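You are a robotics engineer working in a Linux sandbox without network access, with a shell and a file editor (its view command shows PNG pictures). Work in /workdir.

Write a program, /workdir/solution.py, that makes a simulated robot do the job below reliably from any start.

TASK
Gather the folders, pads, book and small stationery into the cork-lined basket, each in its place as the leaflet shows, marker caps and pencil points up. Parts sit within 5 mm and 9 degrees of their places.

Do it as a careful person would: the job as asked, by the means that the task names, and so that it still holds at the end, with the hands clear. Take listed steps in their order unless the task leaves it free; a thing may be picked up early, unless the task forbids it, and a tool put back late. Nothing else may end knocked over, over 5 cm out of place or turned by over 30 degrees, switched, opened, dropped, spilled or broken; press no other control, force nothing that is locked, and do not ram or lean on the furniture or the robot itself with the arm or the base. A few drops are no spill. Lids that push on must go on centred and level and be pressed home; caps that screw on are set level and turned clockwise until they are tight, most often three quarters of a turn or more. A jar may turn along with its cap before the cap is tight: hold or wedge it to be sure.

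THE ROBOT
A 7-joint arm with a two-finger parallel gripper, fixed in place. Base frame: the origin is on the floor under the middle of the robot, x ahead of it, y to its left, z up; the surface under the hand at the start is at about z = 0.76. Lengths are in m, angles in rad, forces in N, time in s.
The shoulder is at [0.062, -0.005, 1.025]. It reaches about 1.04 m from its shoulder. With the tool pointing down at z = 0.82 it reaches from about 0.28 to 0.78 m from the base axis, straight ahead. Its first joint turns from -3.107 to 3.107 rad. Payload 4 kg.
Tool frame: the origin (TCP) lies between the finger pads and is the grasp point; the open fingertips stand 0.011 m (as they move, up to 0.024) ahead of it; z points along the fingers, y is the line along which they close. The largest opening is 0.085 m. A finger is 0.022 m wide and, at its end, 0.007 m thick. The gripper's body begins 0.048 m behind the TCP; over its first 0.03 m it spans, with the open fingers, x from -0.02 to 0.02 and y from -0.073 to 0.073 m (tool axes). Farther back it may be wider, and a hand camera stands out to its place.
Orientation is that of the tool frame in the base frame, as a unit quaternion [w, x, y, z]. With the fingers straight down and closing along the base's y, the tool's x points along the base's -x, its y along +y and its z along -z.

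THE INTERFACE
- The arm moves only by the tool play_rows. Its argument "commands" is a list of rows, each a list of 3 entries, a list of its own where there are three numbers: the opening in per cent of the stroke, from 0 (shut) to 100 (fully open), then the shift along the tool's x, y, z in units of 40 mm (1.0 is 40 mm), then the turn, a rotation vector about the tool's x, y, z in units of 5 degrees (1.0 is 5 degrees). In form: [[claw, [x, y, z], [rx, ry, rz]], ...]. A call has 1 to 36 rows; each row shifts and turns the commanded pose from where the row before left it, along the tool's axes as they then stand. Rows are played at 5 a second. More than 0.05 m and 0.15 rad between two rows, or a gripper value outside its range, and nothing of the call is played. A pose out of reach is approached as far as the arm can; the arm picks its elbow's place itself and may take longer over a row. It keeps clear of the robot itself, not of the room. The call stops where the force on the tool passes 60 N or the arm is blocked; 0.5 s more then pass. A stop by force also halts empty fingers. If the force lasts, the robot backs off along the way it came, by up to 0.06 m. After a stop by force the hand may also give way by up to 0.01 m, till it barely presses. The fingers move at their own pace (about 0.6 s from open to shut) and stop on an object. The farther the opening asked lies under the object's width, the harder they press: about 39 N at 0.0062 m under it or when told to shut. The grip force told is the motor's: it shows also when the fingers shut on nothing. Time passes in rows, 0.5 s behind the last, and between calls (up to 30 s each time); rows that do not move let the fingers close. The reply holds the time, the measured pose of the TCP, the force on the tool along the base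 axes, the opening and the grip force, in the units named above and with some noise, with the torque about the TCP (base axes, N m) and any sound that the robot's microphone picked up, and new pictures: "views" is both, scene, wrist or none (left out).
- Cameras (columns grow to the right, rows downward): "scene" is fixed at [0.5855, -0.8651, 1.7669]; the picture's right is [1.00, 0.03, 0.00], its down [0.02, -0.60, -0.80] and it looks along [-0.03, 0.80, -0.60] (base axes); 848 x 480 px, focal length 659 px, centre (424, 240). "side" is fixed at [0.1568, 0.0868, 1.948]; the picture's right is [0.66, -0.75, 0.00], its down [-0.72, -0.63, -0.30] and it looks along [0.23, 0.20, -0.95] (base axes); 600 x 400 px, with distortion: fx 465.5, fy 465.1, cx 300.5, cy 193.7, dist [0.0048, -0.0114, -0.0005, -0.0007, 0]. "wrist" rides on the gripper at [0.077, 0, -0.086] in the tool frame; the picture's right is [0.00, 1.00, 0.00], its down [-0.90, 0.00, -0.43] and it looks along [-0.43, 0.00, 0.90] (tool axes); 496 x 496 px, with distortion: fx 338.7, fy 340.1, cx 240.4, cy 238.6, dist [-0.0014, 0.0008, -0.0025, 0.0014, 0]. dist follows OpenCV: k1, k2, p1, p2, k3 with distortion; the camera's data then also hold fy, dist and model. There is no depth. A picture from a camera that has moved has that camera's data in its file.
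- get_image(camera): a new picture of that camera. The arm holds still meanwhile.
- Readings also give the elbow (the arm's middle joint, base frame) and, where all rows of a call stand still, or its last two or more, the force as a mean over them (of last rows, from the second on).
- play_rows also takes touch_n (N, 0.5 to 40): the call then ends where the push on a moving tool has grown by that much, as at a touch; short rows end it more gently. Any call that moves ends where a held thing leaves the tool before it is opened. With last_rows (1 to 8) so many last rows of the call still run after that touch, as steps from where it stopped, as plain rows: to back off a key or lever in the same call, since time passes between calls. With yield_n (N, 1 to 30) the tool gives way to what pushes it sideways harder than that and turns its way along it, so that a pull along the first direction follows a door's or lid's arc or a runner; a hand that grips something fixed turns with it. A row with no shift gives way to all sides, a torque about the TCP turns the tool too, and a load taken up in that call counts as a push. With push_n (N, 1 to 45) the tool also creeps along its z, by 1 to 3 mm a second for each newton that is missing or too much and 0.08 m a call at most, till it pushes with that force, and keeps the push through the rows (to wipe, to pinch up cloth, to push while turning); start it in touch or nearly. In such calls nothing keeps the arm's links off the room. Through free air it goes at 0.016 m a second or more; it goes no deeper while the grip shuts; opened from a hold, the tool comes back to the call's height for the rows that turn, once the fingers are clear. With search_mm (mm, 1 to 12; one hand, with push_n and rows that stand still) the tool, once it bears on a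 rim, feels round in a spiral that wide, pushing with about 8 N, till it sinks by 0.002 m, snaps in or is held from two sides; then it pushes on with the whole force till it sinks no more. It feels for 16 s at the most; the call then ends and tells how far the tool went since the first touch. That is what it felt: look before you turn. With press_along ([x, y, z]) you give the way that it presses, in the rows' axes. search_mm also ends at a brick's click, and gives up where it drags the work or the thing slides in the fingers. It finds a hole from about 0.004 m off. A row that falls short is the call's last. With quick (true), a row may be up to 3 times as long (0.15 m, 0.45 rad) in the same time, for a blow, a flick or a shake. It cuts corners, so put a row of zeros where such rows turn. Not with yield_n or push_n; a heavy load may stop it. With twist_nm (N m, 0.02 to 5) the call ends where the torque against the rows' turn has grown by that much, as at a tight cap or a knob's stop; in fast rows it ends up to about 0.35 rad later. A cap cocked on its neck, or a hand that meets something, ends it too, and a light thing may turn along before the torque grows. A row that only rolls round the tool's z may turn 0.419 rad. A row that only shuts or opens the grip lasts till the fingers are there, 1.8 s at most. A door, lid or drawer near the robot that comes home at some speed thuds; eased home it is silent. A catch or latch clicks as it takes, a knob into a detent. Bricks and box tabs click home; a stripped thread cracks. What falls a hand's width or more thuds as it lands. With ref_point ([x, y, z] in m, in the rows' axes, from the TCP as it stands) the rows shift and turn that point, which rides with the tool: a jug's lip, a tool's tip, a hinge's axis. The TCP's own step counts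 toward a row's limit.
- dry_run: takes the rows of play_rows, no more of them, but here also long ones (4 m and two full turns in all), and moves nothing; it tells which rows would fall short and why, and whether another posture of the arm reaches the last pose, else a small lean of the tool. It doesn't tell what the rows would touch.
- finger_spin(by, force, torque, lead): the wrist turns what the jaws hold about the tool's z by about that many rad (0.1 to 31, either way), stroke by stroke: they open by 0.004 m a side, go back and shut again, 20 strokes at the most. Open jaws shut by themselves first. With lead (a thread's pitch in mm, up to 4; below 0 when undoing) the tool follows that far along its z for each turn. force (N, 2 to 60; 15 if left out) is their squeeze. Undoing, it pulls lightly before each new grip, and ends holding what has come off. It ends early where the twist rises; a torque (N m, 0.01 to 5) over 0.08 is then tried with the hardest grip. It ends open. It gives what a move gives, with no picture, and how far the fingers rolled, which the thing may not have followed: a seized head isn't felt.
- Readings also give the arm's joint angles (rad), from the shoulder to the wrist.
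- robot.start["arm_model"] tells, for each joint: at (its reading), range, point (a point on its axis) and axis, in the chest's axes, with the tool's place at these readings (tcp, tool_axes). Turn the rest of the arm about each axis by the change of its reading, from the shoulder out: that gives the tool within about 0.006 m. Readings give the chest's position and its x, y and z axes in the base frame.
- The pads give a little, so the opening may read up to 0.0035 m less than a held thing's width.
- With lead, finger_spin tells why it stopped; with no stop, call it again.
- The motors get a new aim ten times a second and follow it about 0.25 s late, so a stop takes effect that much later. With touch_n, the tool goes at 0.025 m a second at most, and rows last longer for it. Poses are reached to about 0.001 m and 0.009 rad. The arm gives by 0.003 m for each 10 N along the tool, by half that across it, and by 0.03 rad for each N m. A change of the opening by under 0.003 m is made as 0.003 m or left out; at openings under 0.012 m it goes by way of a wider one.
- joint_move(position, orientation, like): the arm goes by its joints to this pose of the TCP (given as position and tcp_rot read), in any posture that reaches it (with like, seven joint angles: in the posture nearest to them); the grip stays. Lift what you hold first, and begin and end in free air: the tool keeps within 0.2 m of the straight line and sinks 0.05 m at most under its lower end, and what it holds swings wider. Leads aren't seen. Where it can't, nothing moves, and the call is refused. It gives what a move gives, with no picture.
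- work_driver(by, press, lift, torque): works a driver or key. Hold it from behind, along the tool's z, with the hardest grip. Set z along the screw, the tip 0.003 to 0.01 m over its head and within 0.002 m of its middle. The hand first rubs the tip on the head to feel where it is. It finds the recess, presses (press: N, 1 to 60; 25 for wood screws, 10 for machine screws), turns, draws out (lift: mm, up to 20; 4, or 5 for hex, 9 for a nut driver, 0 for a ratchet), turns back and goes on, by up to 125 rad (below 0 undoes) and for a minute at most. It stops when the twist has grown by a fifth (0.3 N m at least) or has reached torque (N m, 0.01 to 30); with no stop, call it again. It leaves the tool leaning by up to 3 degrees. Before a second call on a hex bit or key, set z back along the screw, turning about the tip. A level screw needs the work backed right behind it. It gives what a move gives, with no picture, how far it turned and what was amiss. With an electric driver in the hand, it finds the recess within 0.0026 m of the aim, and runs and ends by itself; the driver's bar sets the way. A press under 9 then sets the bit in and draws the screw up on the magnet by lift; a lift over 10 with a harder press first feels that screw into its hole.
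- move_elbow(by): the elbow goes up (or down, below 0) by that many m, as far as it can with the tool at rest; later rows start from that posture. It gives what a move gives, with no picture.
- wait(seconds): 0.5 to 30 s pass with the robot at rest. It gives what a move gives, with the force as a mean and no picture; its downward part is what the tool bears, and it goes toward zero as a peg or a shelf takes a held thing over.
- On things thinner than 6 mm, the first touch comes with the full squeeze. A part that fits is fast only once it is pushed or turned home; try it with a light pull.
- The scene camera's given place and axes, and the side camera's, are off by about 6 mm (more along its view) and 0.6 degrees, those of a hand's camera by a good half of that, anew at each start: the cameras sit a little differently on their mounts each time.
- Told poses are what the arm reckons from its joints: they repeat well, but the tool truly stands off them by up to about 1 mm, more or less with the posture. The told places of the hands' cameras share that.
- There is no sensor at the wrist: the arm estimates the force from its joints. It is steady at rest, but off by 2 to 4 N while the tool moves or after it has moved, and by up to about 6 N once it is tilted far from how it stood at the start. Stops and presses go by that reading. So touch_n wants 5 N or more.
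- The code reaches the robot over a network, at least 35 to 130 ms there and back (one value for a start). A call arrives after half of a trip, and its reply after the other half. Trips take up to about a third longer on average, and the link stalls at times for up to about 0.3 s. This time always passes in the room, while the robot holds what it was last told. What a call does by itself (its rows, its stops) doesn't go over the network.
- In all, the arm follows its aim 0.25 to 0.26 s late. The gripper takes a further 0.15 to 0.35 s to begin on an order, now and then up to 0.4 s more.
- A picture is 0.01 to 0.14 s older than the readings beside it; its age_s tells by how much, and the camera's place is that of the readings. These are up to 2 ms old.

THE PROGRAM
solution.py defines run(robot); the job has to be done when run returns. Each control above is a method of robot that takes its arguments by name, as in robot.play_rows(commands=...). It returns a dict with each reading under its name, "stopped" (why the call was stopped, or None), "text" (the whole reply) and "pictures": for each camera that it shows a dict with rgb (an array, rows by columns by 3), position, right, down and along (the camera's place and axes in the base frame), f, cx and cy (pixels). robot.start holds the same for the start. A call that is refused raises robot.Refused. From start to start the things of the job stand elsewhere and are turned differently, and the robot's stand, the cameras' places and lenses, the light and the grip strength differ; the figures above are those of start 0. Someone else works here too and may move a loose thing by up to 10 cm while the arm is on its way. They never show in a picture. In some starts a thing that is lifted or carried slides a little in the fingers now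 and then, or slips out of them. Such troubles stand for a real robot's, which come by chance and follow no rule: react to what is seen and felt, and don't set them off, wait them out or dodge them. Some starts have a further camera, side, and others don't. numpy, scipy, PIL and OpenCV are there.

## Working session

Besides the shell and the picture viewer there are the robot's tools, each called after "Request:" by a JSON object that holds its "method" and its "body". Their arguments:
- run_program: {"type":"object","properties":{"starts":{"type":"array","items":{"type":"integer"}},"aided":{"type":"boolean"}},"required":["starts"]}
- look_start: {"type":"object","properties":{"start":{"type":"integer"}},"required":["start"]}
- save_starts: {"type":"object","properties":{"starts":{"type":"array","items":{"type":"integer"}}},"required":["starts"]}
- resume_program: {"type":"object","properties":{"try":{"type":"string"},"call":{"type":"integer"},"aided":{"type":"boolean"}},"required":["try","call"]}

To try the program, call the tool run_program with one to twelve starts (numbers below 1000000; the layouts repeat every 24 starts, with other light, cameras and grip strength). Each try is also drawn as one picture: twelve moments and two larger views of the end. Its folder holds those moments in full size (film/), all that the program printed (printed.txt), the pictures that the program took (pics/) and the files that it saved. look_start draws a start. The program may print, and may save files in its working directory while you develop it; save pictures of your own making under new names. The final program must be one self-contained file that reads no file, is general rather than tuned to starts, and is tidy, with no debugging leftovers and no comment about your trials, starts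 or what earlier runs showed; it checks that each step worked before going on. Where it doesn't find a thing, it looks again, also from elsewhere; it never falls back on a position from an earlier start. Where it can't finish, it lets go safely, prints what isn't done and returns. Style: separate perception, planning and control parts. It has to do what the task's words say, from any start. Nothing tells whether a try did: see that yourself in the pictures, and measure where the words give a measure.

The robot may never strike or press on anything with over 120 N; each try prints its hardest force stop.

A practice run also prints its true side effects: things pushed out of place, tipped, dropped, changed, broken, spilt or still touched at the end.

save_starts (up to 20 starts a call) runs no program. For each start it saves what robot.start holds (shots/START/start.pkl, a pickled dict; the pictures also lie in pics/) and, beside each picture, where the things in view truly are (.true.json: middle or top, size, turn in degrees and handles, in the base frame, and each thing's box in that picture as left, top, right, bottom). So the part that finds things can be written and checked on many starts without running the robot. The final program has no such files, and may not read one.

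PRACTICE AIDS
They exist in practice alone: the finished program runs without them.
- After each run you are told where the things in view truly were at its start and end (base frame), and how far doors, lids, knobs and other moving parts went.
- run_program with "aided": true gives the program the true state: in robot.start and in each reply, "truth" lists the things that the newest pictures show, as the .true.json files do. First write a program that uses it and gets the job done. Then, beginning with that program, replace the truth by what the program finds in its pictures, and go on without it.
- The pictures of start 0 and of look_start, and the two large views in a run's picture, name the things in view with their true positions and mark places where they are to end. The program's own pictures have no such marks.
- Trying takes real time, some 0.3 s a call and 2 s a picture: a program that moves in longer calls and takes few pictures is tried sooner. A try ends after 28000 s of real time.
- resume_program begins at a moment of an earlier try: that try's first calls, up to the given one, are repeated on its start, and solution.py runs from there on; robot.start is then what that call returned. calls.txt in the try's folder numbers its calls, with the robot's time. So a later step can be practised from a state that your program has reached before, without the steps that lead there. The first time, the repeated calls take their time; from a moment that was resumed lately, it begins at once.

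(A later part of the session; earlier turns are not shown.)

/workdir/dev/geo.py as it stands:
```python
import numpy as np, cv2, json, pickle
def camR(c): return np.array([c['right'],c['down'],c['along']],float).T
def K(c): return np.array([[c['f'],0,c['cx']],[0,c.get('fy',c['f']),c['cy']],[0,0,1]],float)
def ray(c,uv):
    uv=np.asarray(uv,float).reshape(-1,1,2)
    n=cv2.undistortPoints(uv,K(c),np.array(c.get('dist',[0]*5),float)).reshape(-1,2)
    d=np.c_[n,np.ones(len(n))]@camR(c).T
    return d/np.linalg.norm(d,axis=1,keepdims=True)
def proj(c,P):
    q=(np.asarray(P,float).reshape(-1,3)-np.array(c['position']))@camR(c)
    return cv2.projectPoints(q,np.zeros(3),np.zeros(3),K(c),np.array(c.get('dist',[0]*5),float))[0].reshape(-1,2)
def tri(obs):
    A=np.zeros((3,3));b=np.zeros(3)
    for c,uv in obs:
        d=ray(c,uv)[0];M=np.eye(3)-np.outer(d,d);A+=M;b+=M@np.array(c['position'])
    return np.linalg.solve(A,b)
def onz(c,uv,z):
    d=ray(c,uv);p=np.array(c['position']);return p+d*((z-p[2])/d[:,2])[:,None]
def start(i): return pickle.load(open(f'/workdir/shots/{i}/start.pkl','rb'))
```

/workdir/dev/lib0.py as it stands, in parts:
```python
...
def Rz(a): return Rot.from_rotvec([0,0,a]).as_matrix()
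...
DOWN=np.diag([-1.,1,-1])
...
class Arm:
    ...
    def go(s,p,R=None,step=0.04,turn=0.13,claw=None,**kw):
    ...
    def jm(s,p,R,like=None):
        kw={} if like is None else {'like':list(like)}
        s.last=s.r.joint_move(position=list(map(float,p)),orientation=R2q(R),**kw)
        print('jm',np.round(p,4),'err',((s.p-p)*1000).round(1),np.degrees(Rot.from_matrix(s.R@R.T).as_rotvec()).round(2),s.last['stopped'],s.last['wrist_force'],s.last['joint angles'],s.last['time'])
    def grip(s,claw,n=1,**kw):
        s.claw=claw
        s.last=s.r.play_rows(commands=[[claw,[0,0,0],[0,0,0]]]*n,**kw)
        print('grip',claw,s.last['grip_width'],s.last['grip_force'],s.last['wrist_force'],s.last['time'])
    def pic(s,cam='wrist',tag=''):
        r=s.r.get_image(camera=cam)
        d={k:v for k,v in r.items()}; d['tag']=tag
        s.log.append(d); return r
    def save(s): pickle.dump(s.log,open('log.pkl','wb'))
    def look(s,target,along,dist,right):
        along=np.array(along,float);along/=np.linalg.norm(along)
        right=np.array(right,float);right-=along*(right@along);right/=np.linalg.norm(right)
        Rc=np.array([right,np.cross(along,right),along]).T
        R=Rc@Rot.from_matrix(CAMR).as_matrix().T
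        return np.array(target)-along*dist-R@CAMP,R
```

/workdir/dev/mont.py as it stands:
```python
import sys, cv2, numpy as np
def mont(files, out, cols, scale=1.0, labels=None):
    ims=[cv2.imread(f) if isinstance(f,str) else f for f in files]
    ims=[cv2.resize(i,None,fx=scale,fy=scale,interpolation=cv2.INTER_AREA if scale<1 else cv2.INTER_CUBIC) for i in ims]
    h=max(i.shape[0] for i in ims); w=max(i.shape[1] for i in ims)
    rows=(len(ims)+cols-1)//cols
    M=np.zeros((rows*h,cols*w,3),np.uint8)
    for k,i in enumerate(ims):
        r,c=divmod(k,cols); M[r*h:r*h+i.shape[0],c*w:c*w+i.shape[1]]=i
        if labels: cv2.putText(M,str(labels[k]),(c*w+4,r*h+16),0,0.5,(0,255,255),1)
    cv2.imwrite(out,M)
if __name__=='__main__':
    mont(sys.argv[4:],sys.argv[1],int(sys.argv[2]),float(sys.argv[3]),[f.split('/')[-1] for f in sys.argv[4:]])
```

View /workdir/dev/a.png

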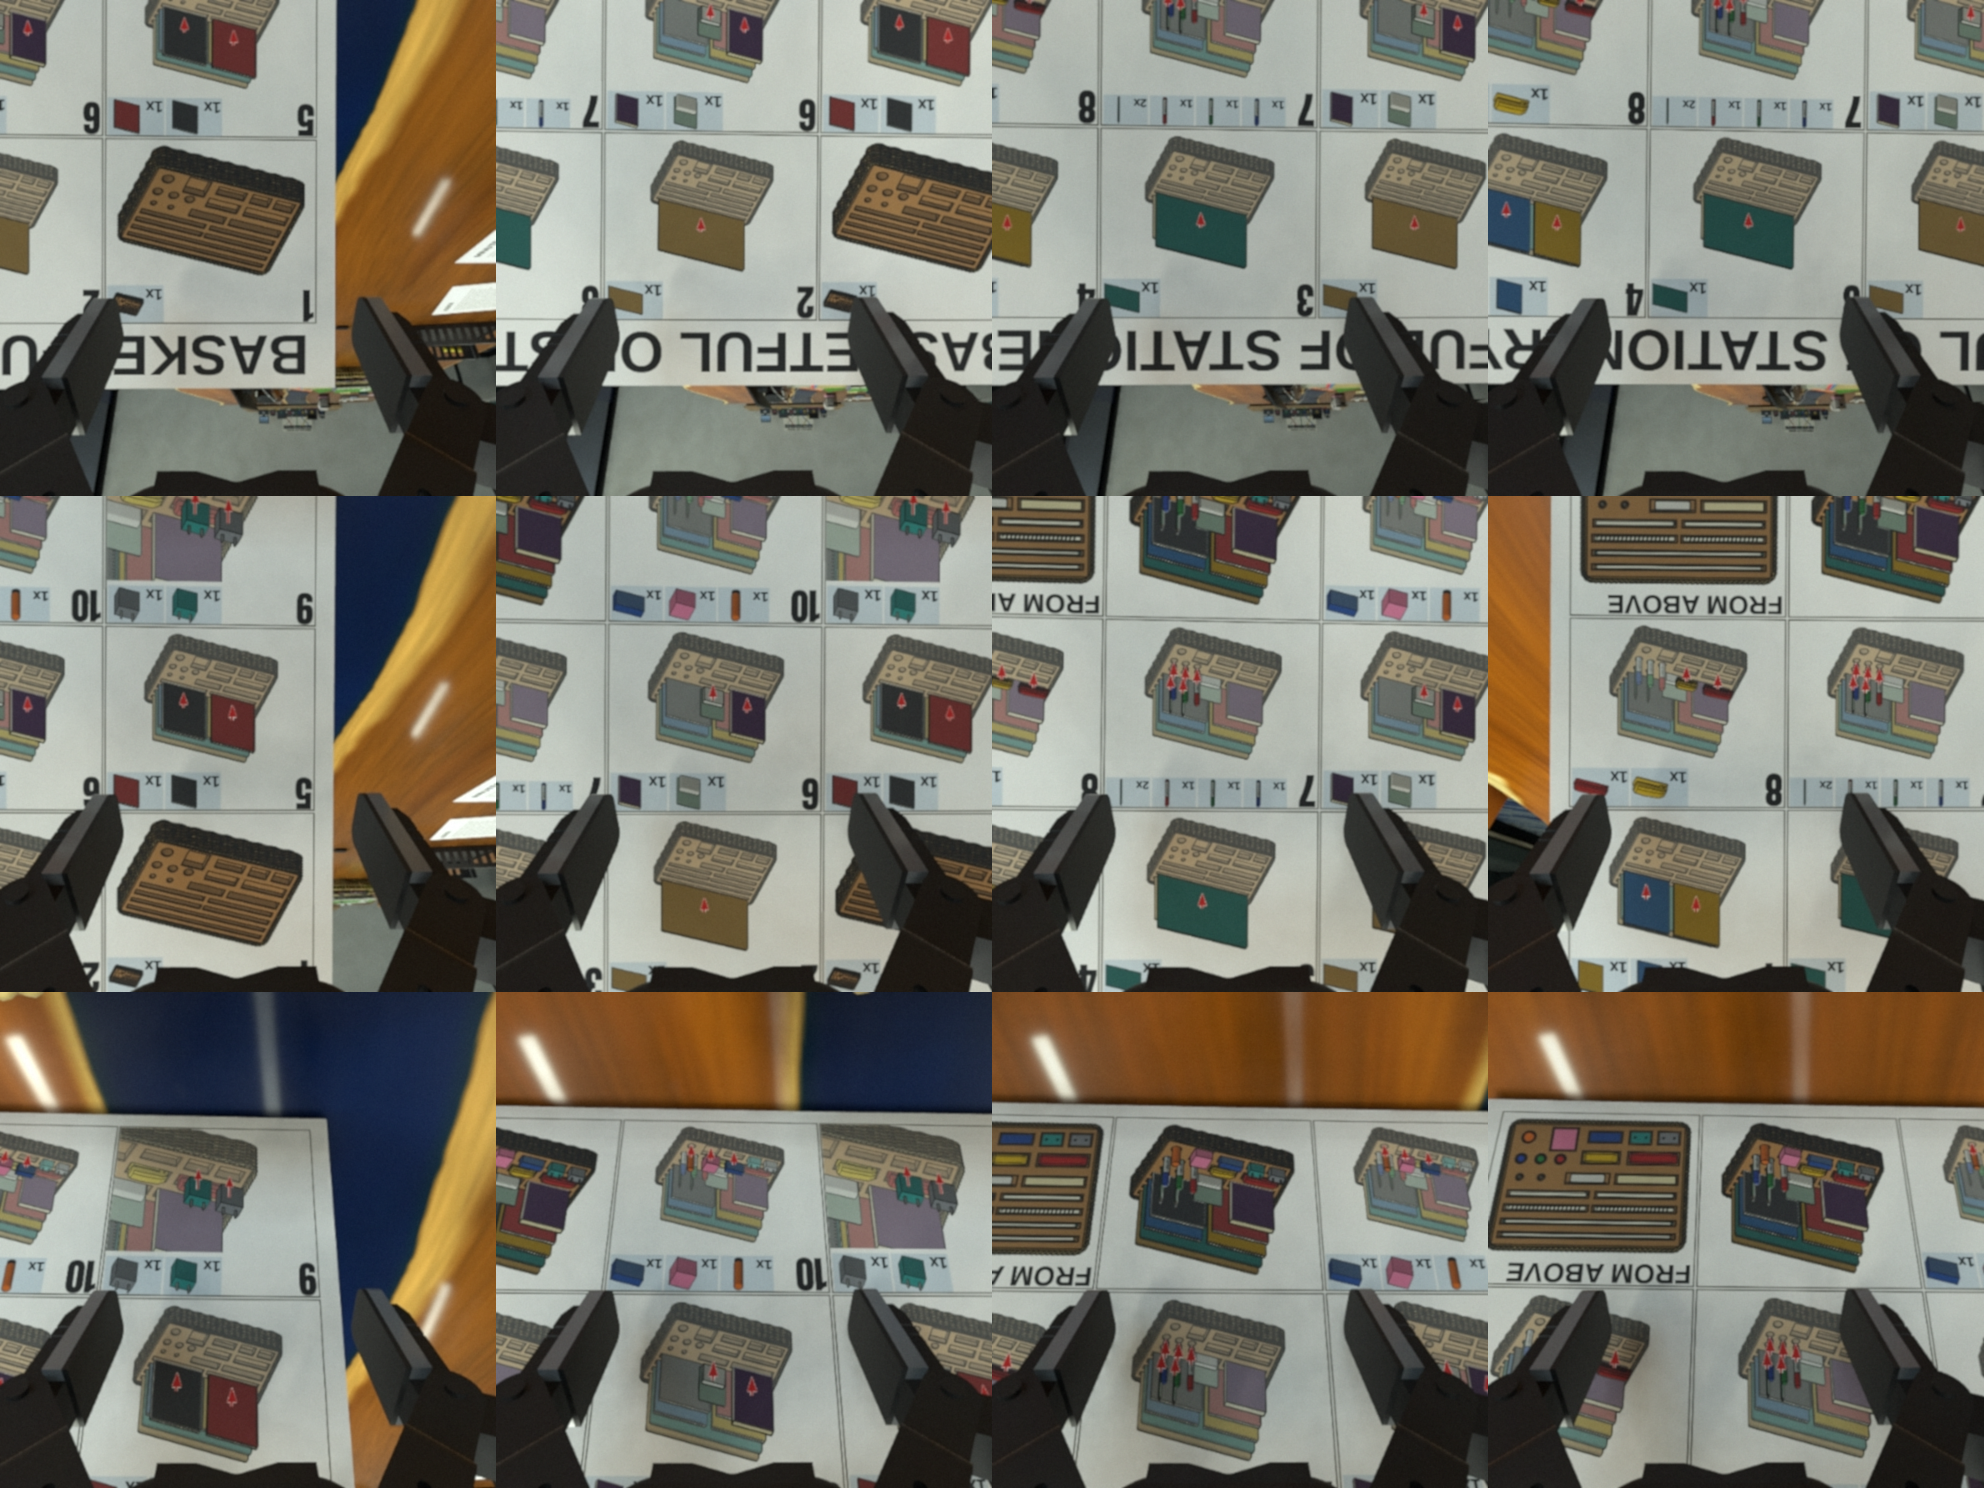

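```bash
cd /workdir; python3 - <<'E'
import sys; sys.path.insert(0,'dev')
from mont import mont
import cv2
def c(n,x0,y0,x1,y1,s=3):
    im=cv2.imread(f'runs/003_start4/pics/{n}_wrist.png')[y0:y1,x0:x1][::-1,::-1]
    return cv2.resize(im,None,fx=s,fy=s,interpolation=cv2.INTER_CUBIC)
mont([c('038',0,115,220,295,4),c('038',215,115,435,295,4),c('029',80,120,300,320,4),c('029',300,120,496,320,4),c('029',80,300,300,480,4),c('034',120,115,340,305,4)],'dev/a.png',2)
E
```

```text
(no output)
```

View /workdir/dev/a.png

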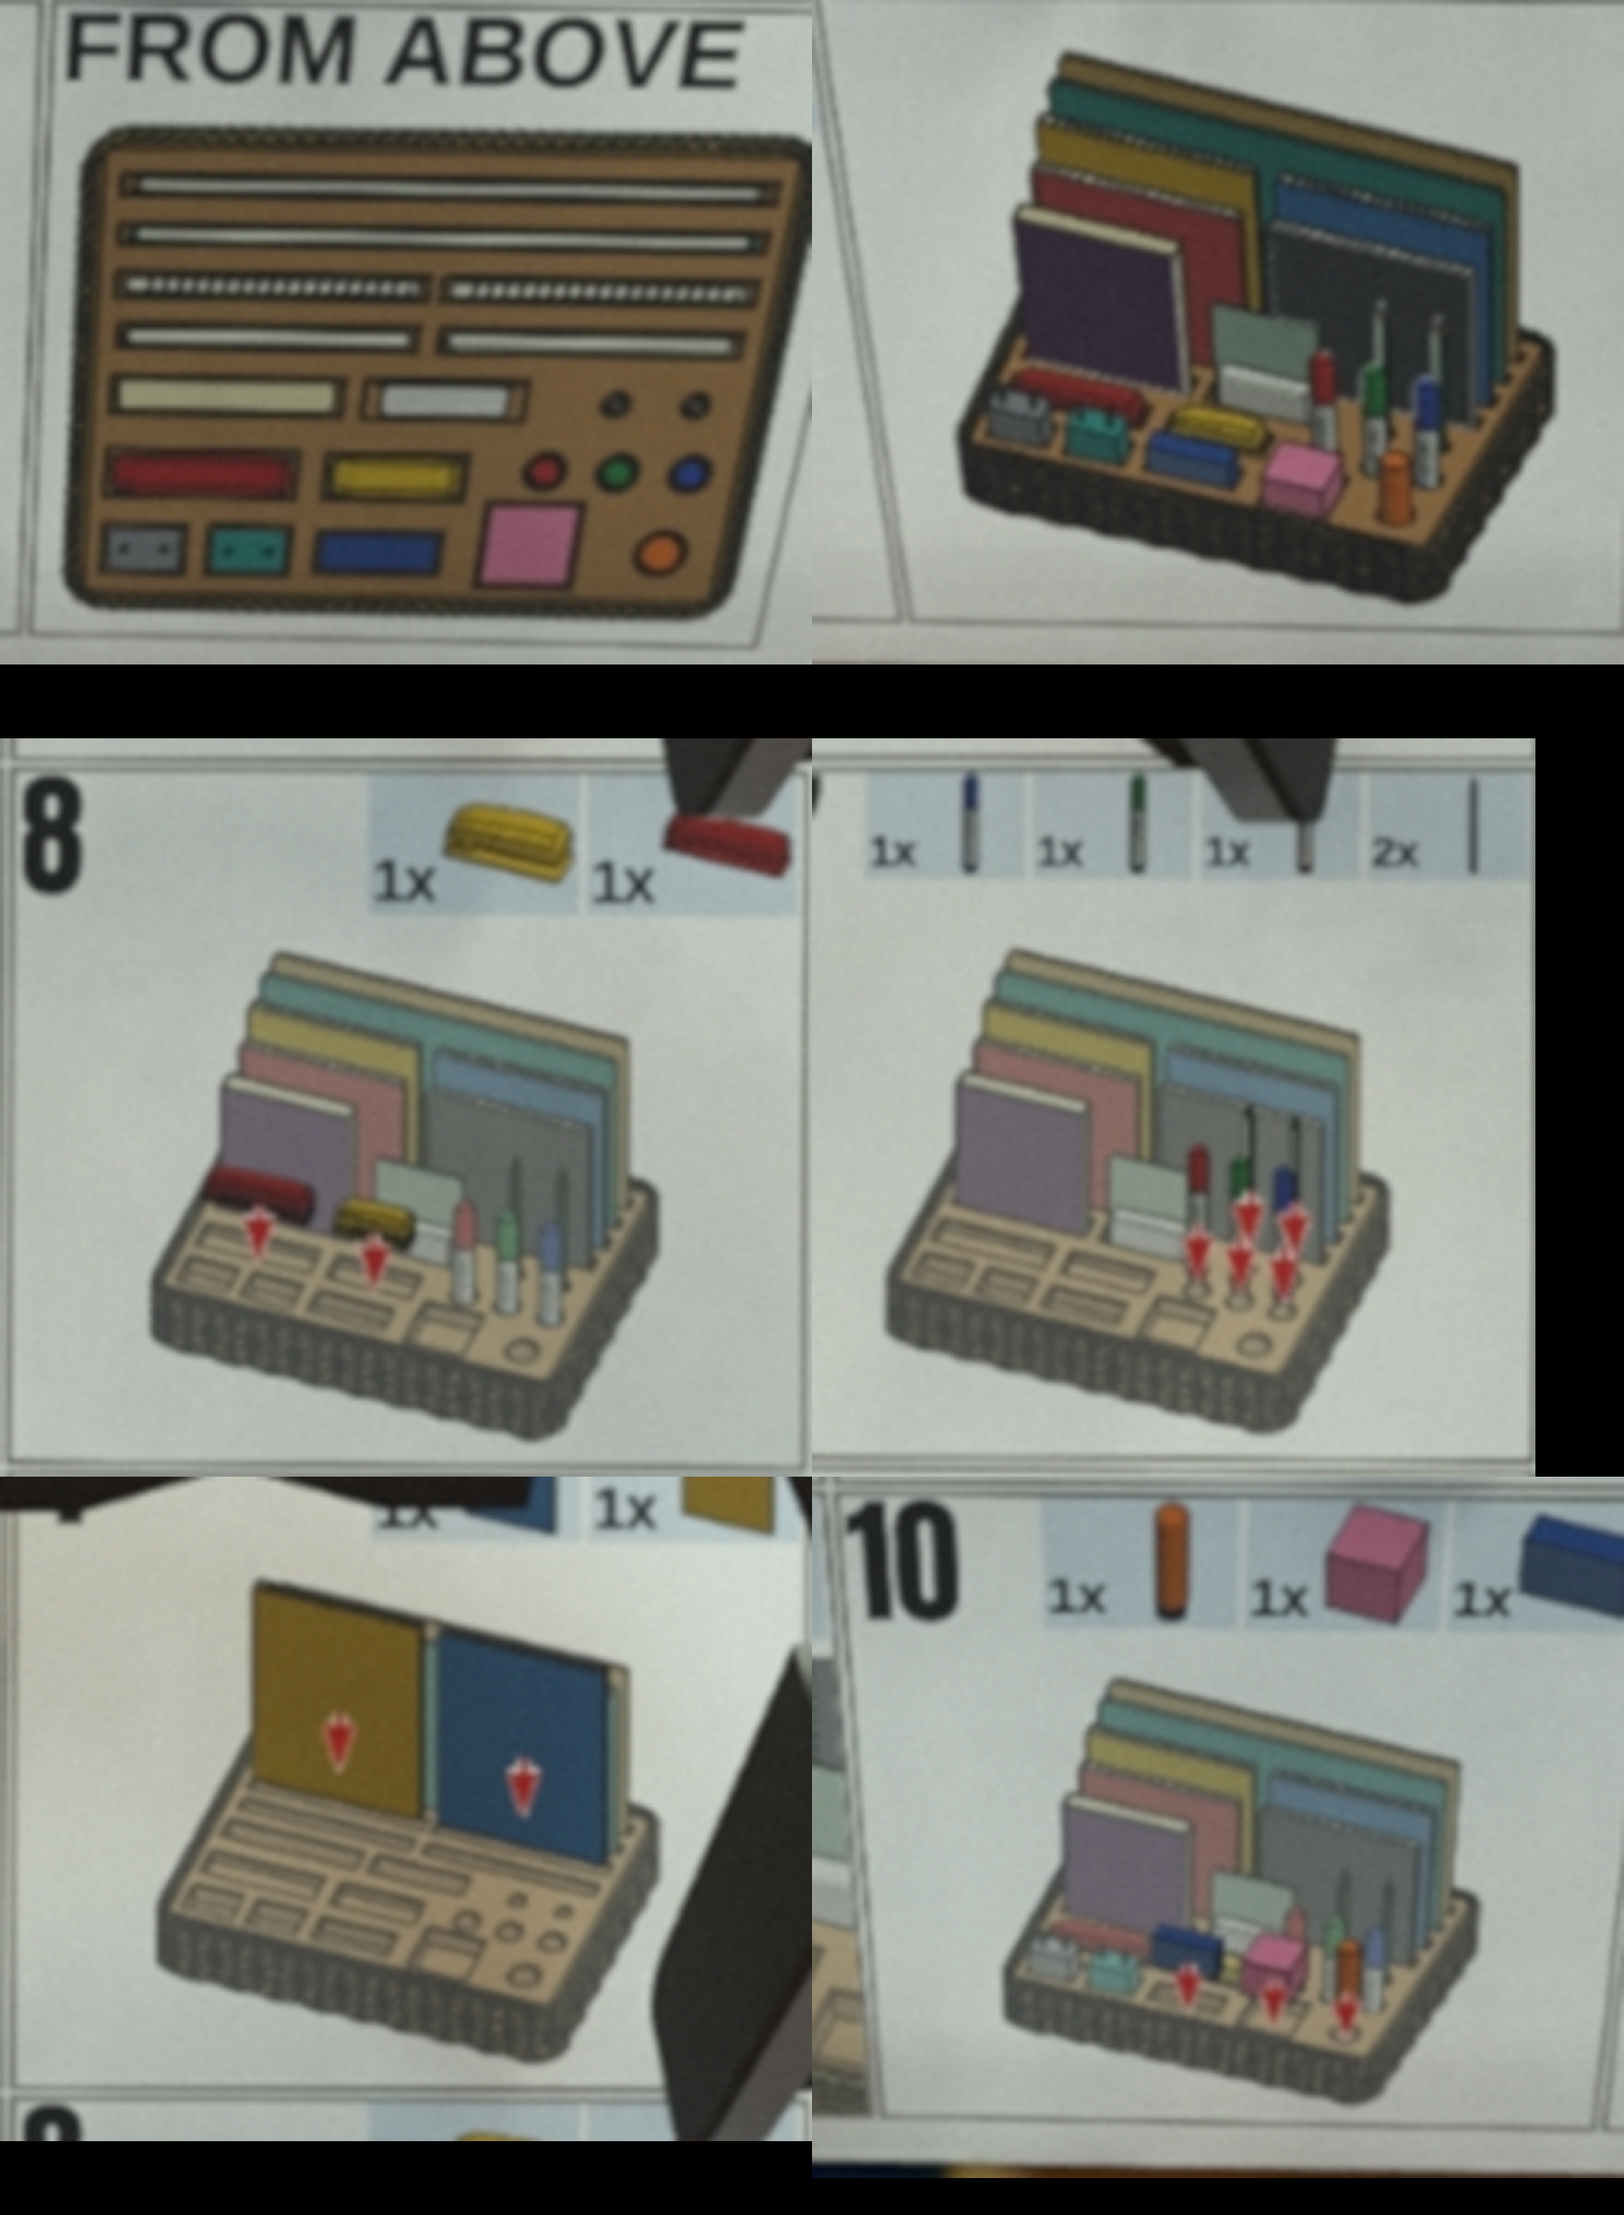

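```bash
cd /workdir
cat dev/lib0.py > solution.py; cat >> solution.py <<'E'
def run(robot):
    a=Arm(robot)
    FAR=Rz(np.pi)@DOWN
    a.jm(np.array([0.45,0.0,1.14]),FAR,like=[0,0.3,0,1.4,0,1.4,0])
    def view(t,yaw,tilt,dist,tag):
        # yaw: where the camera stands as seen from the target; tilt of the view from the vertical
        y=np.radians(yaw); ti=np.radians(tilt)
        h=np.array([np.cos(y),np.sin(y),0])
        p,R=a.look(t,-h*np.sin(ti)-np.array([0,0,np.cos(ti)]),dist,np.cross(h,[0,0,1]))
        a.go(p,R); a.grip(a.claw,2); a.pic(tag=tag)
    B=np.array([0.505,-0.02,0.8])
    for yaw,tilt,d in ((0,10,0.34),(0,30,0.33),(-45,10,0.34),(-90,0,0.34),(-90,25,0.34),(-135,20,0.34),(-45,25,0.3),(45,5,0.36),(90,0,0.36),(135,10,0.36),(60,10,0.36)):
        view(B+np.array([np.cos(np.radians(yaw)),np.sin(np.radians(yaw)),0])*-0.04,yaw,tilt,d,'basket')
    for dx,dy in ((-0.07,0.07),(0.05,0.07),(0.05,-0.02),(-0.07,-0.02),(-0.07,-0.11),(0.05,-0.11)):
        view(B+[dx,dy,0],0,15,0.19,'basketnear')
    P=np.array([0.515,-0.357,0.78])
    for yaw,tilt,d in ((-30,10,0.25),(-30,35,0.2),(60,30,0.2),(60,55,0.2),(90,10,0.2),(-90,40,0.2)):
        view(P,yaw,tilt,d,'pens')
    a.go(a.p+[0,0,0.1])
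    for t in ((0.306,-0.163,0.775),(0.319,0.089,0.775),(0.373,-0.273,0.785)):
        az=np.degrees(np.arctan2(t[1],t[0]))
        for yaw,tilt,d in ((0,20,0.2),(-80,45,0.19),(80,45,0.19)):
            if t[1]>0 and yaw>0: yaw=-130
            view(np.array(t),az+yaw,tilt,d,'small')
        a.go(a.p+[0,0,0.05])
    a.go([0.45,-0.05,1.1],Rz(-np.pi/2)@FAR)
    for t,yaw,tilt,d in (((0.5,0.25,0.85),-90,50,0.36),((0.415,0.211,0.81),-90,55,0.2),((0.415,0.211,0.81),-130,50,0.2),((0.415,0.211,0.81),-50,50,0.22),((0.565,0.205,0.84),-60,50,0.27)):
        view(np.array(t),yaw,tilt,d,'rack')
    a.go(a.p+[0,0,0.15])
    for t,yaw,tilt,d in (((0.5,0.25,0.95),-90,20,0.3),((0.5,0.28,0.95),0,10,0.28),((0.45,0.33,0.95),0,30,0.25),((0.5,0.3,0.95),90,30,0.3),((0.5,0.3,0.95),130,30,0.3)):
        view(np.array(t),yaw,tilt,d,'rack')
    a.save()
E
```

```text
(no output)
```

Request:
{"method": "run_program", "body": {"starts": [4]}}

```text
start 4: the program ran to its end; ended at 167 s after 133 calls; force stops 0; side effects: none; picture: runs/004_start4/film.png
truly, at the start (base frame, m): manila folder middle [0.51, 0.337, 0.878], turned -2.0 degrees; payroll folder middle [0.512, 0.379, 0.878], turned -2.0 degrees; steno pad middle [0.588, 0.288, 0.872], turned -2.0 degrees; steno pad middle [0.426, 0.253, 0.872], turned -2.0 degrees; spiral notebook middle [0.586, 0.246, 0.862], turned -2.0 degrees; spiral notebook middle [0.428, 0.295, 0.862], turned -2.0 degrees; paperback book middle [0.565, 0.205, 0.852], turned -2.0 degrees; battery pack middle [0.415, 0.211, 0.82], turned -2.0 degrees; pencil middle [0.514, -0.317, 0.779], turned -89.0 degrees; pencil middle [0.515, -0.397, 0.779], turned -89.0 degrees; flip chart marker middle [0.515, -0.358, 0.783], turned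 -89.0 degrees; flip chart marker middle [0.516, -0.438, 0.783], turned -89.0 degrees; flip chart marker middle [0.513, -0.278, 0.783], turned -89.0 degrees; stapler middle [0.306, -0.163, 0.774], turned -103.0 degrees; stapler middle [0.319, 0.089, 0.774], turned 43.0 degrees; wall charger middle [0.373, -0.273, 0.79], turned -58.0 degrees
truly, at the end (base frame, m): manila folder middle [0.51, 0.337, 0.878], turned -2.0 degrees; payroll folder middle [0.512, 0.379, 0.878], turned -2.0 degrees; steno pad middle [0.588, 0.288, 0.872], turned -2.0 degrees; steno pad middle [0.426, 0.253, 0.872], turned -2.0 degrees; spiral notebook middle [0.586, 0.246, 0.862], turned -2.0 degrees; spiral notebook middle [0.428, 0.295, 0.862], turned -2.0 degrees; paperback book middle [0.565, 0.205, 0.852], turned -2.0 degrees; battery pack middle [0.415, 0.211, 0.82], turned -2.0 degrees; pencil middle [0.514, -0.317, 0.779], turned -89.0 degrees; pencil middle [0.515, -0.397, 0.779], turned -89.0 degrees; flip chart marker middle [0.515, -0.358, 0.783], turned -89.0 degrees; flip chart marker middle [0.516, -0.438, 0.783], turned -89.0 degrees; flip chart marker middle [0.513, -0.278, 0.783], turned -89.0 degrees; stapler middle [0.306, -0.163, 0.774], turned -103.0 degrees; stapler middle [0.319, 0.089, 0.774], turned 43.0 degrees; wall charger middle [0.373, -0.273, 0.79], turned -58.0 degrees
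.28 0.07 0.13] None [-0.3, 1.6, -1.3] [-0.866, 0.696, -0.703, 1.766, 0.785, 1.171, 0.562] 125.9
grip 100 0.0853 0.0 [-0.1, 1.7, -1.6] 126.9
go [ 0.3972 -0.2502  0.9133] err [-0.3  0.3  0.9] [ 0.15 -0.06 -0.01] None [1.9, 1.7, -1.7] [-0.892, 0.613, -0.737, 1.707, 0.71, 1.271, 0.651] 128.2
go [ 0.45 -0.05  1.1 ] err [ 0.3  1.1 -1.7] [-0.4   0.08 -0.4 ] None [1.0, -0.6, -2.2] [-0.449, 0.22, -0.421, 1.461, 0.096, 1.482, -1.548] 132.6
go [0.5    0.08   1.0351] err [0.2 0.5 0.1] [-0.12 -0.15  0.3 ] None [0.5, -1.9, -0.5] [-0.475, 0.408, -0.534, 1.534, -0.234, 1.251, -1.513] 134.2
grip 100 0.0853 0.2 [0.4, -2.2, -0.7] 135.2
go [0.415  0.1566 0.8879] err [-0.4  0.4  1.1] [-0.13  0.08  0.02] None [0.4, -1.0, -1.0] [-0.454, 0.496, -0.627, 2.077, -0.391, 0.632, -1.361] 136.9
grip 100 0.0853 0.2 [0.3, -1.1, -1.4] 137.9
go [0.3845 0.1747 0.8923] err [ 0.4  0.  -0.5] [ 0.47 -0.1  -0.02] None [0.3, -1.7, -0.7] [-0.063, 0.229, -0.415, 2.361, -0.599, 0.237, -2.033] 139.9
grip 100 0.0853 0.1 [0.2, -2.0, -0.9] 140.9
go [0.4553 0.1629 0.9052] err [-0.1 -0.7  0.3] [-0.11  0.15 -0.36] None [-0.8, -0.2, -1.1] [-0.218, 0.658, -0.562, 1.62, -0.061, 1.127, -1.121] 143.8
grip 100 0.0853 0.0 [-0.8, -0.2, -1.1] 144.8
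go [0.6155 0.1175 0.9673] err [ 0.4 -0.5 -0.8] [-0.27  0.    0.13] None [0.2, -1.6, -1.4] [-0.173, 0.88, -0.473, 0.915, -0.038, 1.56, -1.213] 146.6
grip 100 0.0853 0.1 [-1.0, -1.0, -1.7] 147.6
go [0.6155 0.1178 1.1172] err [ 0.2 -0.8  0. ] [ 0.3   0.12 -0.17] None [1.1, 0.5, -0.4] [-0.082, 0.911, -0.56, 0.344, 0.017, 2.065, -1.347] 149.4
go [0.5    0.2159 1.139 ] err [ 0.2 -0.5  0. ] [ 0.11 -0.16  0.01] None [1.3, 0.2, -0.6] [0.33, 0.497, -0.356, 0.937, 0.248, 1.782, -2.173] 151.4
grip 100 0.0853 0.0 [1.2, 0.2, -0.6] 152.4
go [0.4973 0.28   1.1223] err [-0.5  0.2 -0.4] [-0.16 -0.17  0.33] None [-0.2, -0.3, -0.8] [0.223, 0.415, -0.73, 1.229, 0.489, 1.426, -0.911] 155.8
grip 100 0.0853 0.2 [-0.2, -0.4, -1.1] 156.8
go [0.4914 0.33   1.0869] err [-0.5  0.5 -0.2] [-0.11  0.16  0.12] None [-0.3, 0.1, -0.7] [0.367, 0.721, -0.707, 0.808, 0.386, 1.782, -0.871] 158.1
grip 100 0.0853 0.0 [-0.1, -0.2, -0.9] 159.2
go [0.5    0.3664 1.1302] err [ 0.5 -0.5 -0.2] [ 0.24  0.24 -0.09] None [1.1, -1.1, -1.6] [0.578, 0.848, -0.803, 0.398, 0.682, 2.051, 0.703] 162.7
grip 100 0.0853 0.1 [0.7, -0.5, -1.3] 163.7
go [0.4573 0.3509 1.1302] err [-0.2  0.2  0.3] [0.01 0.11 0.05] None [0.9, 0.5, -1.9] [0.421, 0.693, -0.958, 0.808, 0.649, 1.869, 1.208] 165.7
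grip 100 0.0853 0.0 [0.9, 1.6, -1.5] 166.7
```

```bash
cd /workdir; cat >> dev/geo.py <<'E'
def load(run):
    L=pickle.load(open(f'/workdir/runs/{run}/log.pkl','rb'))
    out=[]
    for d in L:
        for k,c in d['pictures'].items():
            c=dict(c); c['tag']=d['tag']; c['cam']=k; out.append(c)
    return out
def bgr(c): return np.ascontiguousarray(c['rgb'][:,:,::-1])
E
python3 - <<'E'
import sys; sys.path.insert(0,'dev')
from mont import mont
from geo import *
L=load('004_start4'); print([(i,c['tag']) for i,c in enumerate(L)][::3])
I=[0,1,3,5,8,9,11,12,14,15,16,13]
mont([bgr(L[i]) for i in I],'dev/a.png',4,1.0,I)
I=list(range(17,32))
mont([bgr(L[i]) for i in I],'dev/b.png',4,1.0,I)
I=list(range(32,42))
mont([bgr(L[i]) for i in I],'dev/c.png',4,1.0,I)
E
```

```text
[(0, 'basket'), (3, 'basket'), (6, 'basket'), (9, 'basket'), (12, 'basketnear'), (15, 'basketnear'), (18, 'pens'), (21, 'pens'), (24, 'small'), (27, 'small'), (30, 'small'), (33, 'rack'), (36, 'rack'), (39, 'rack')]
```

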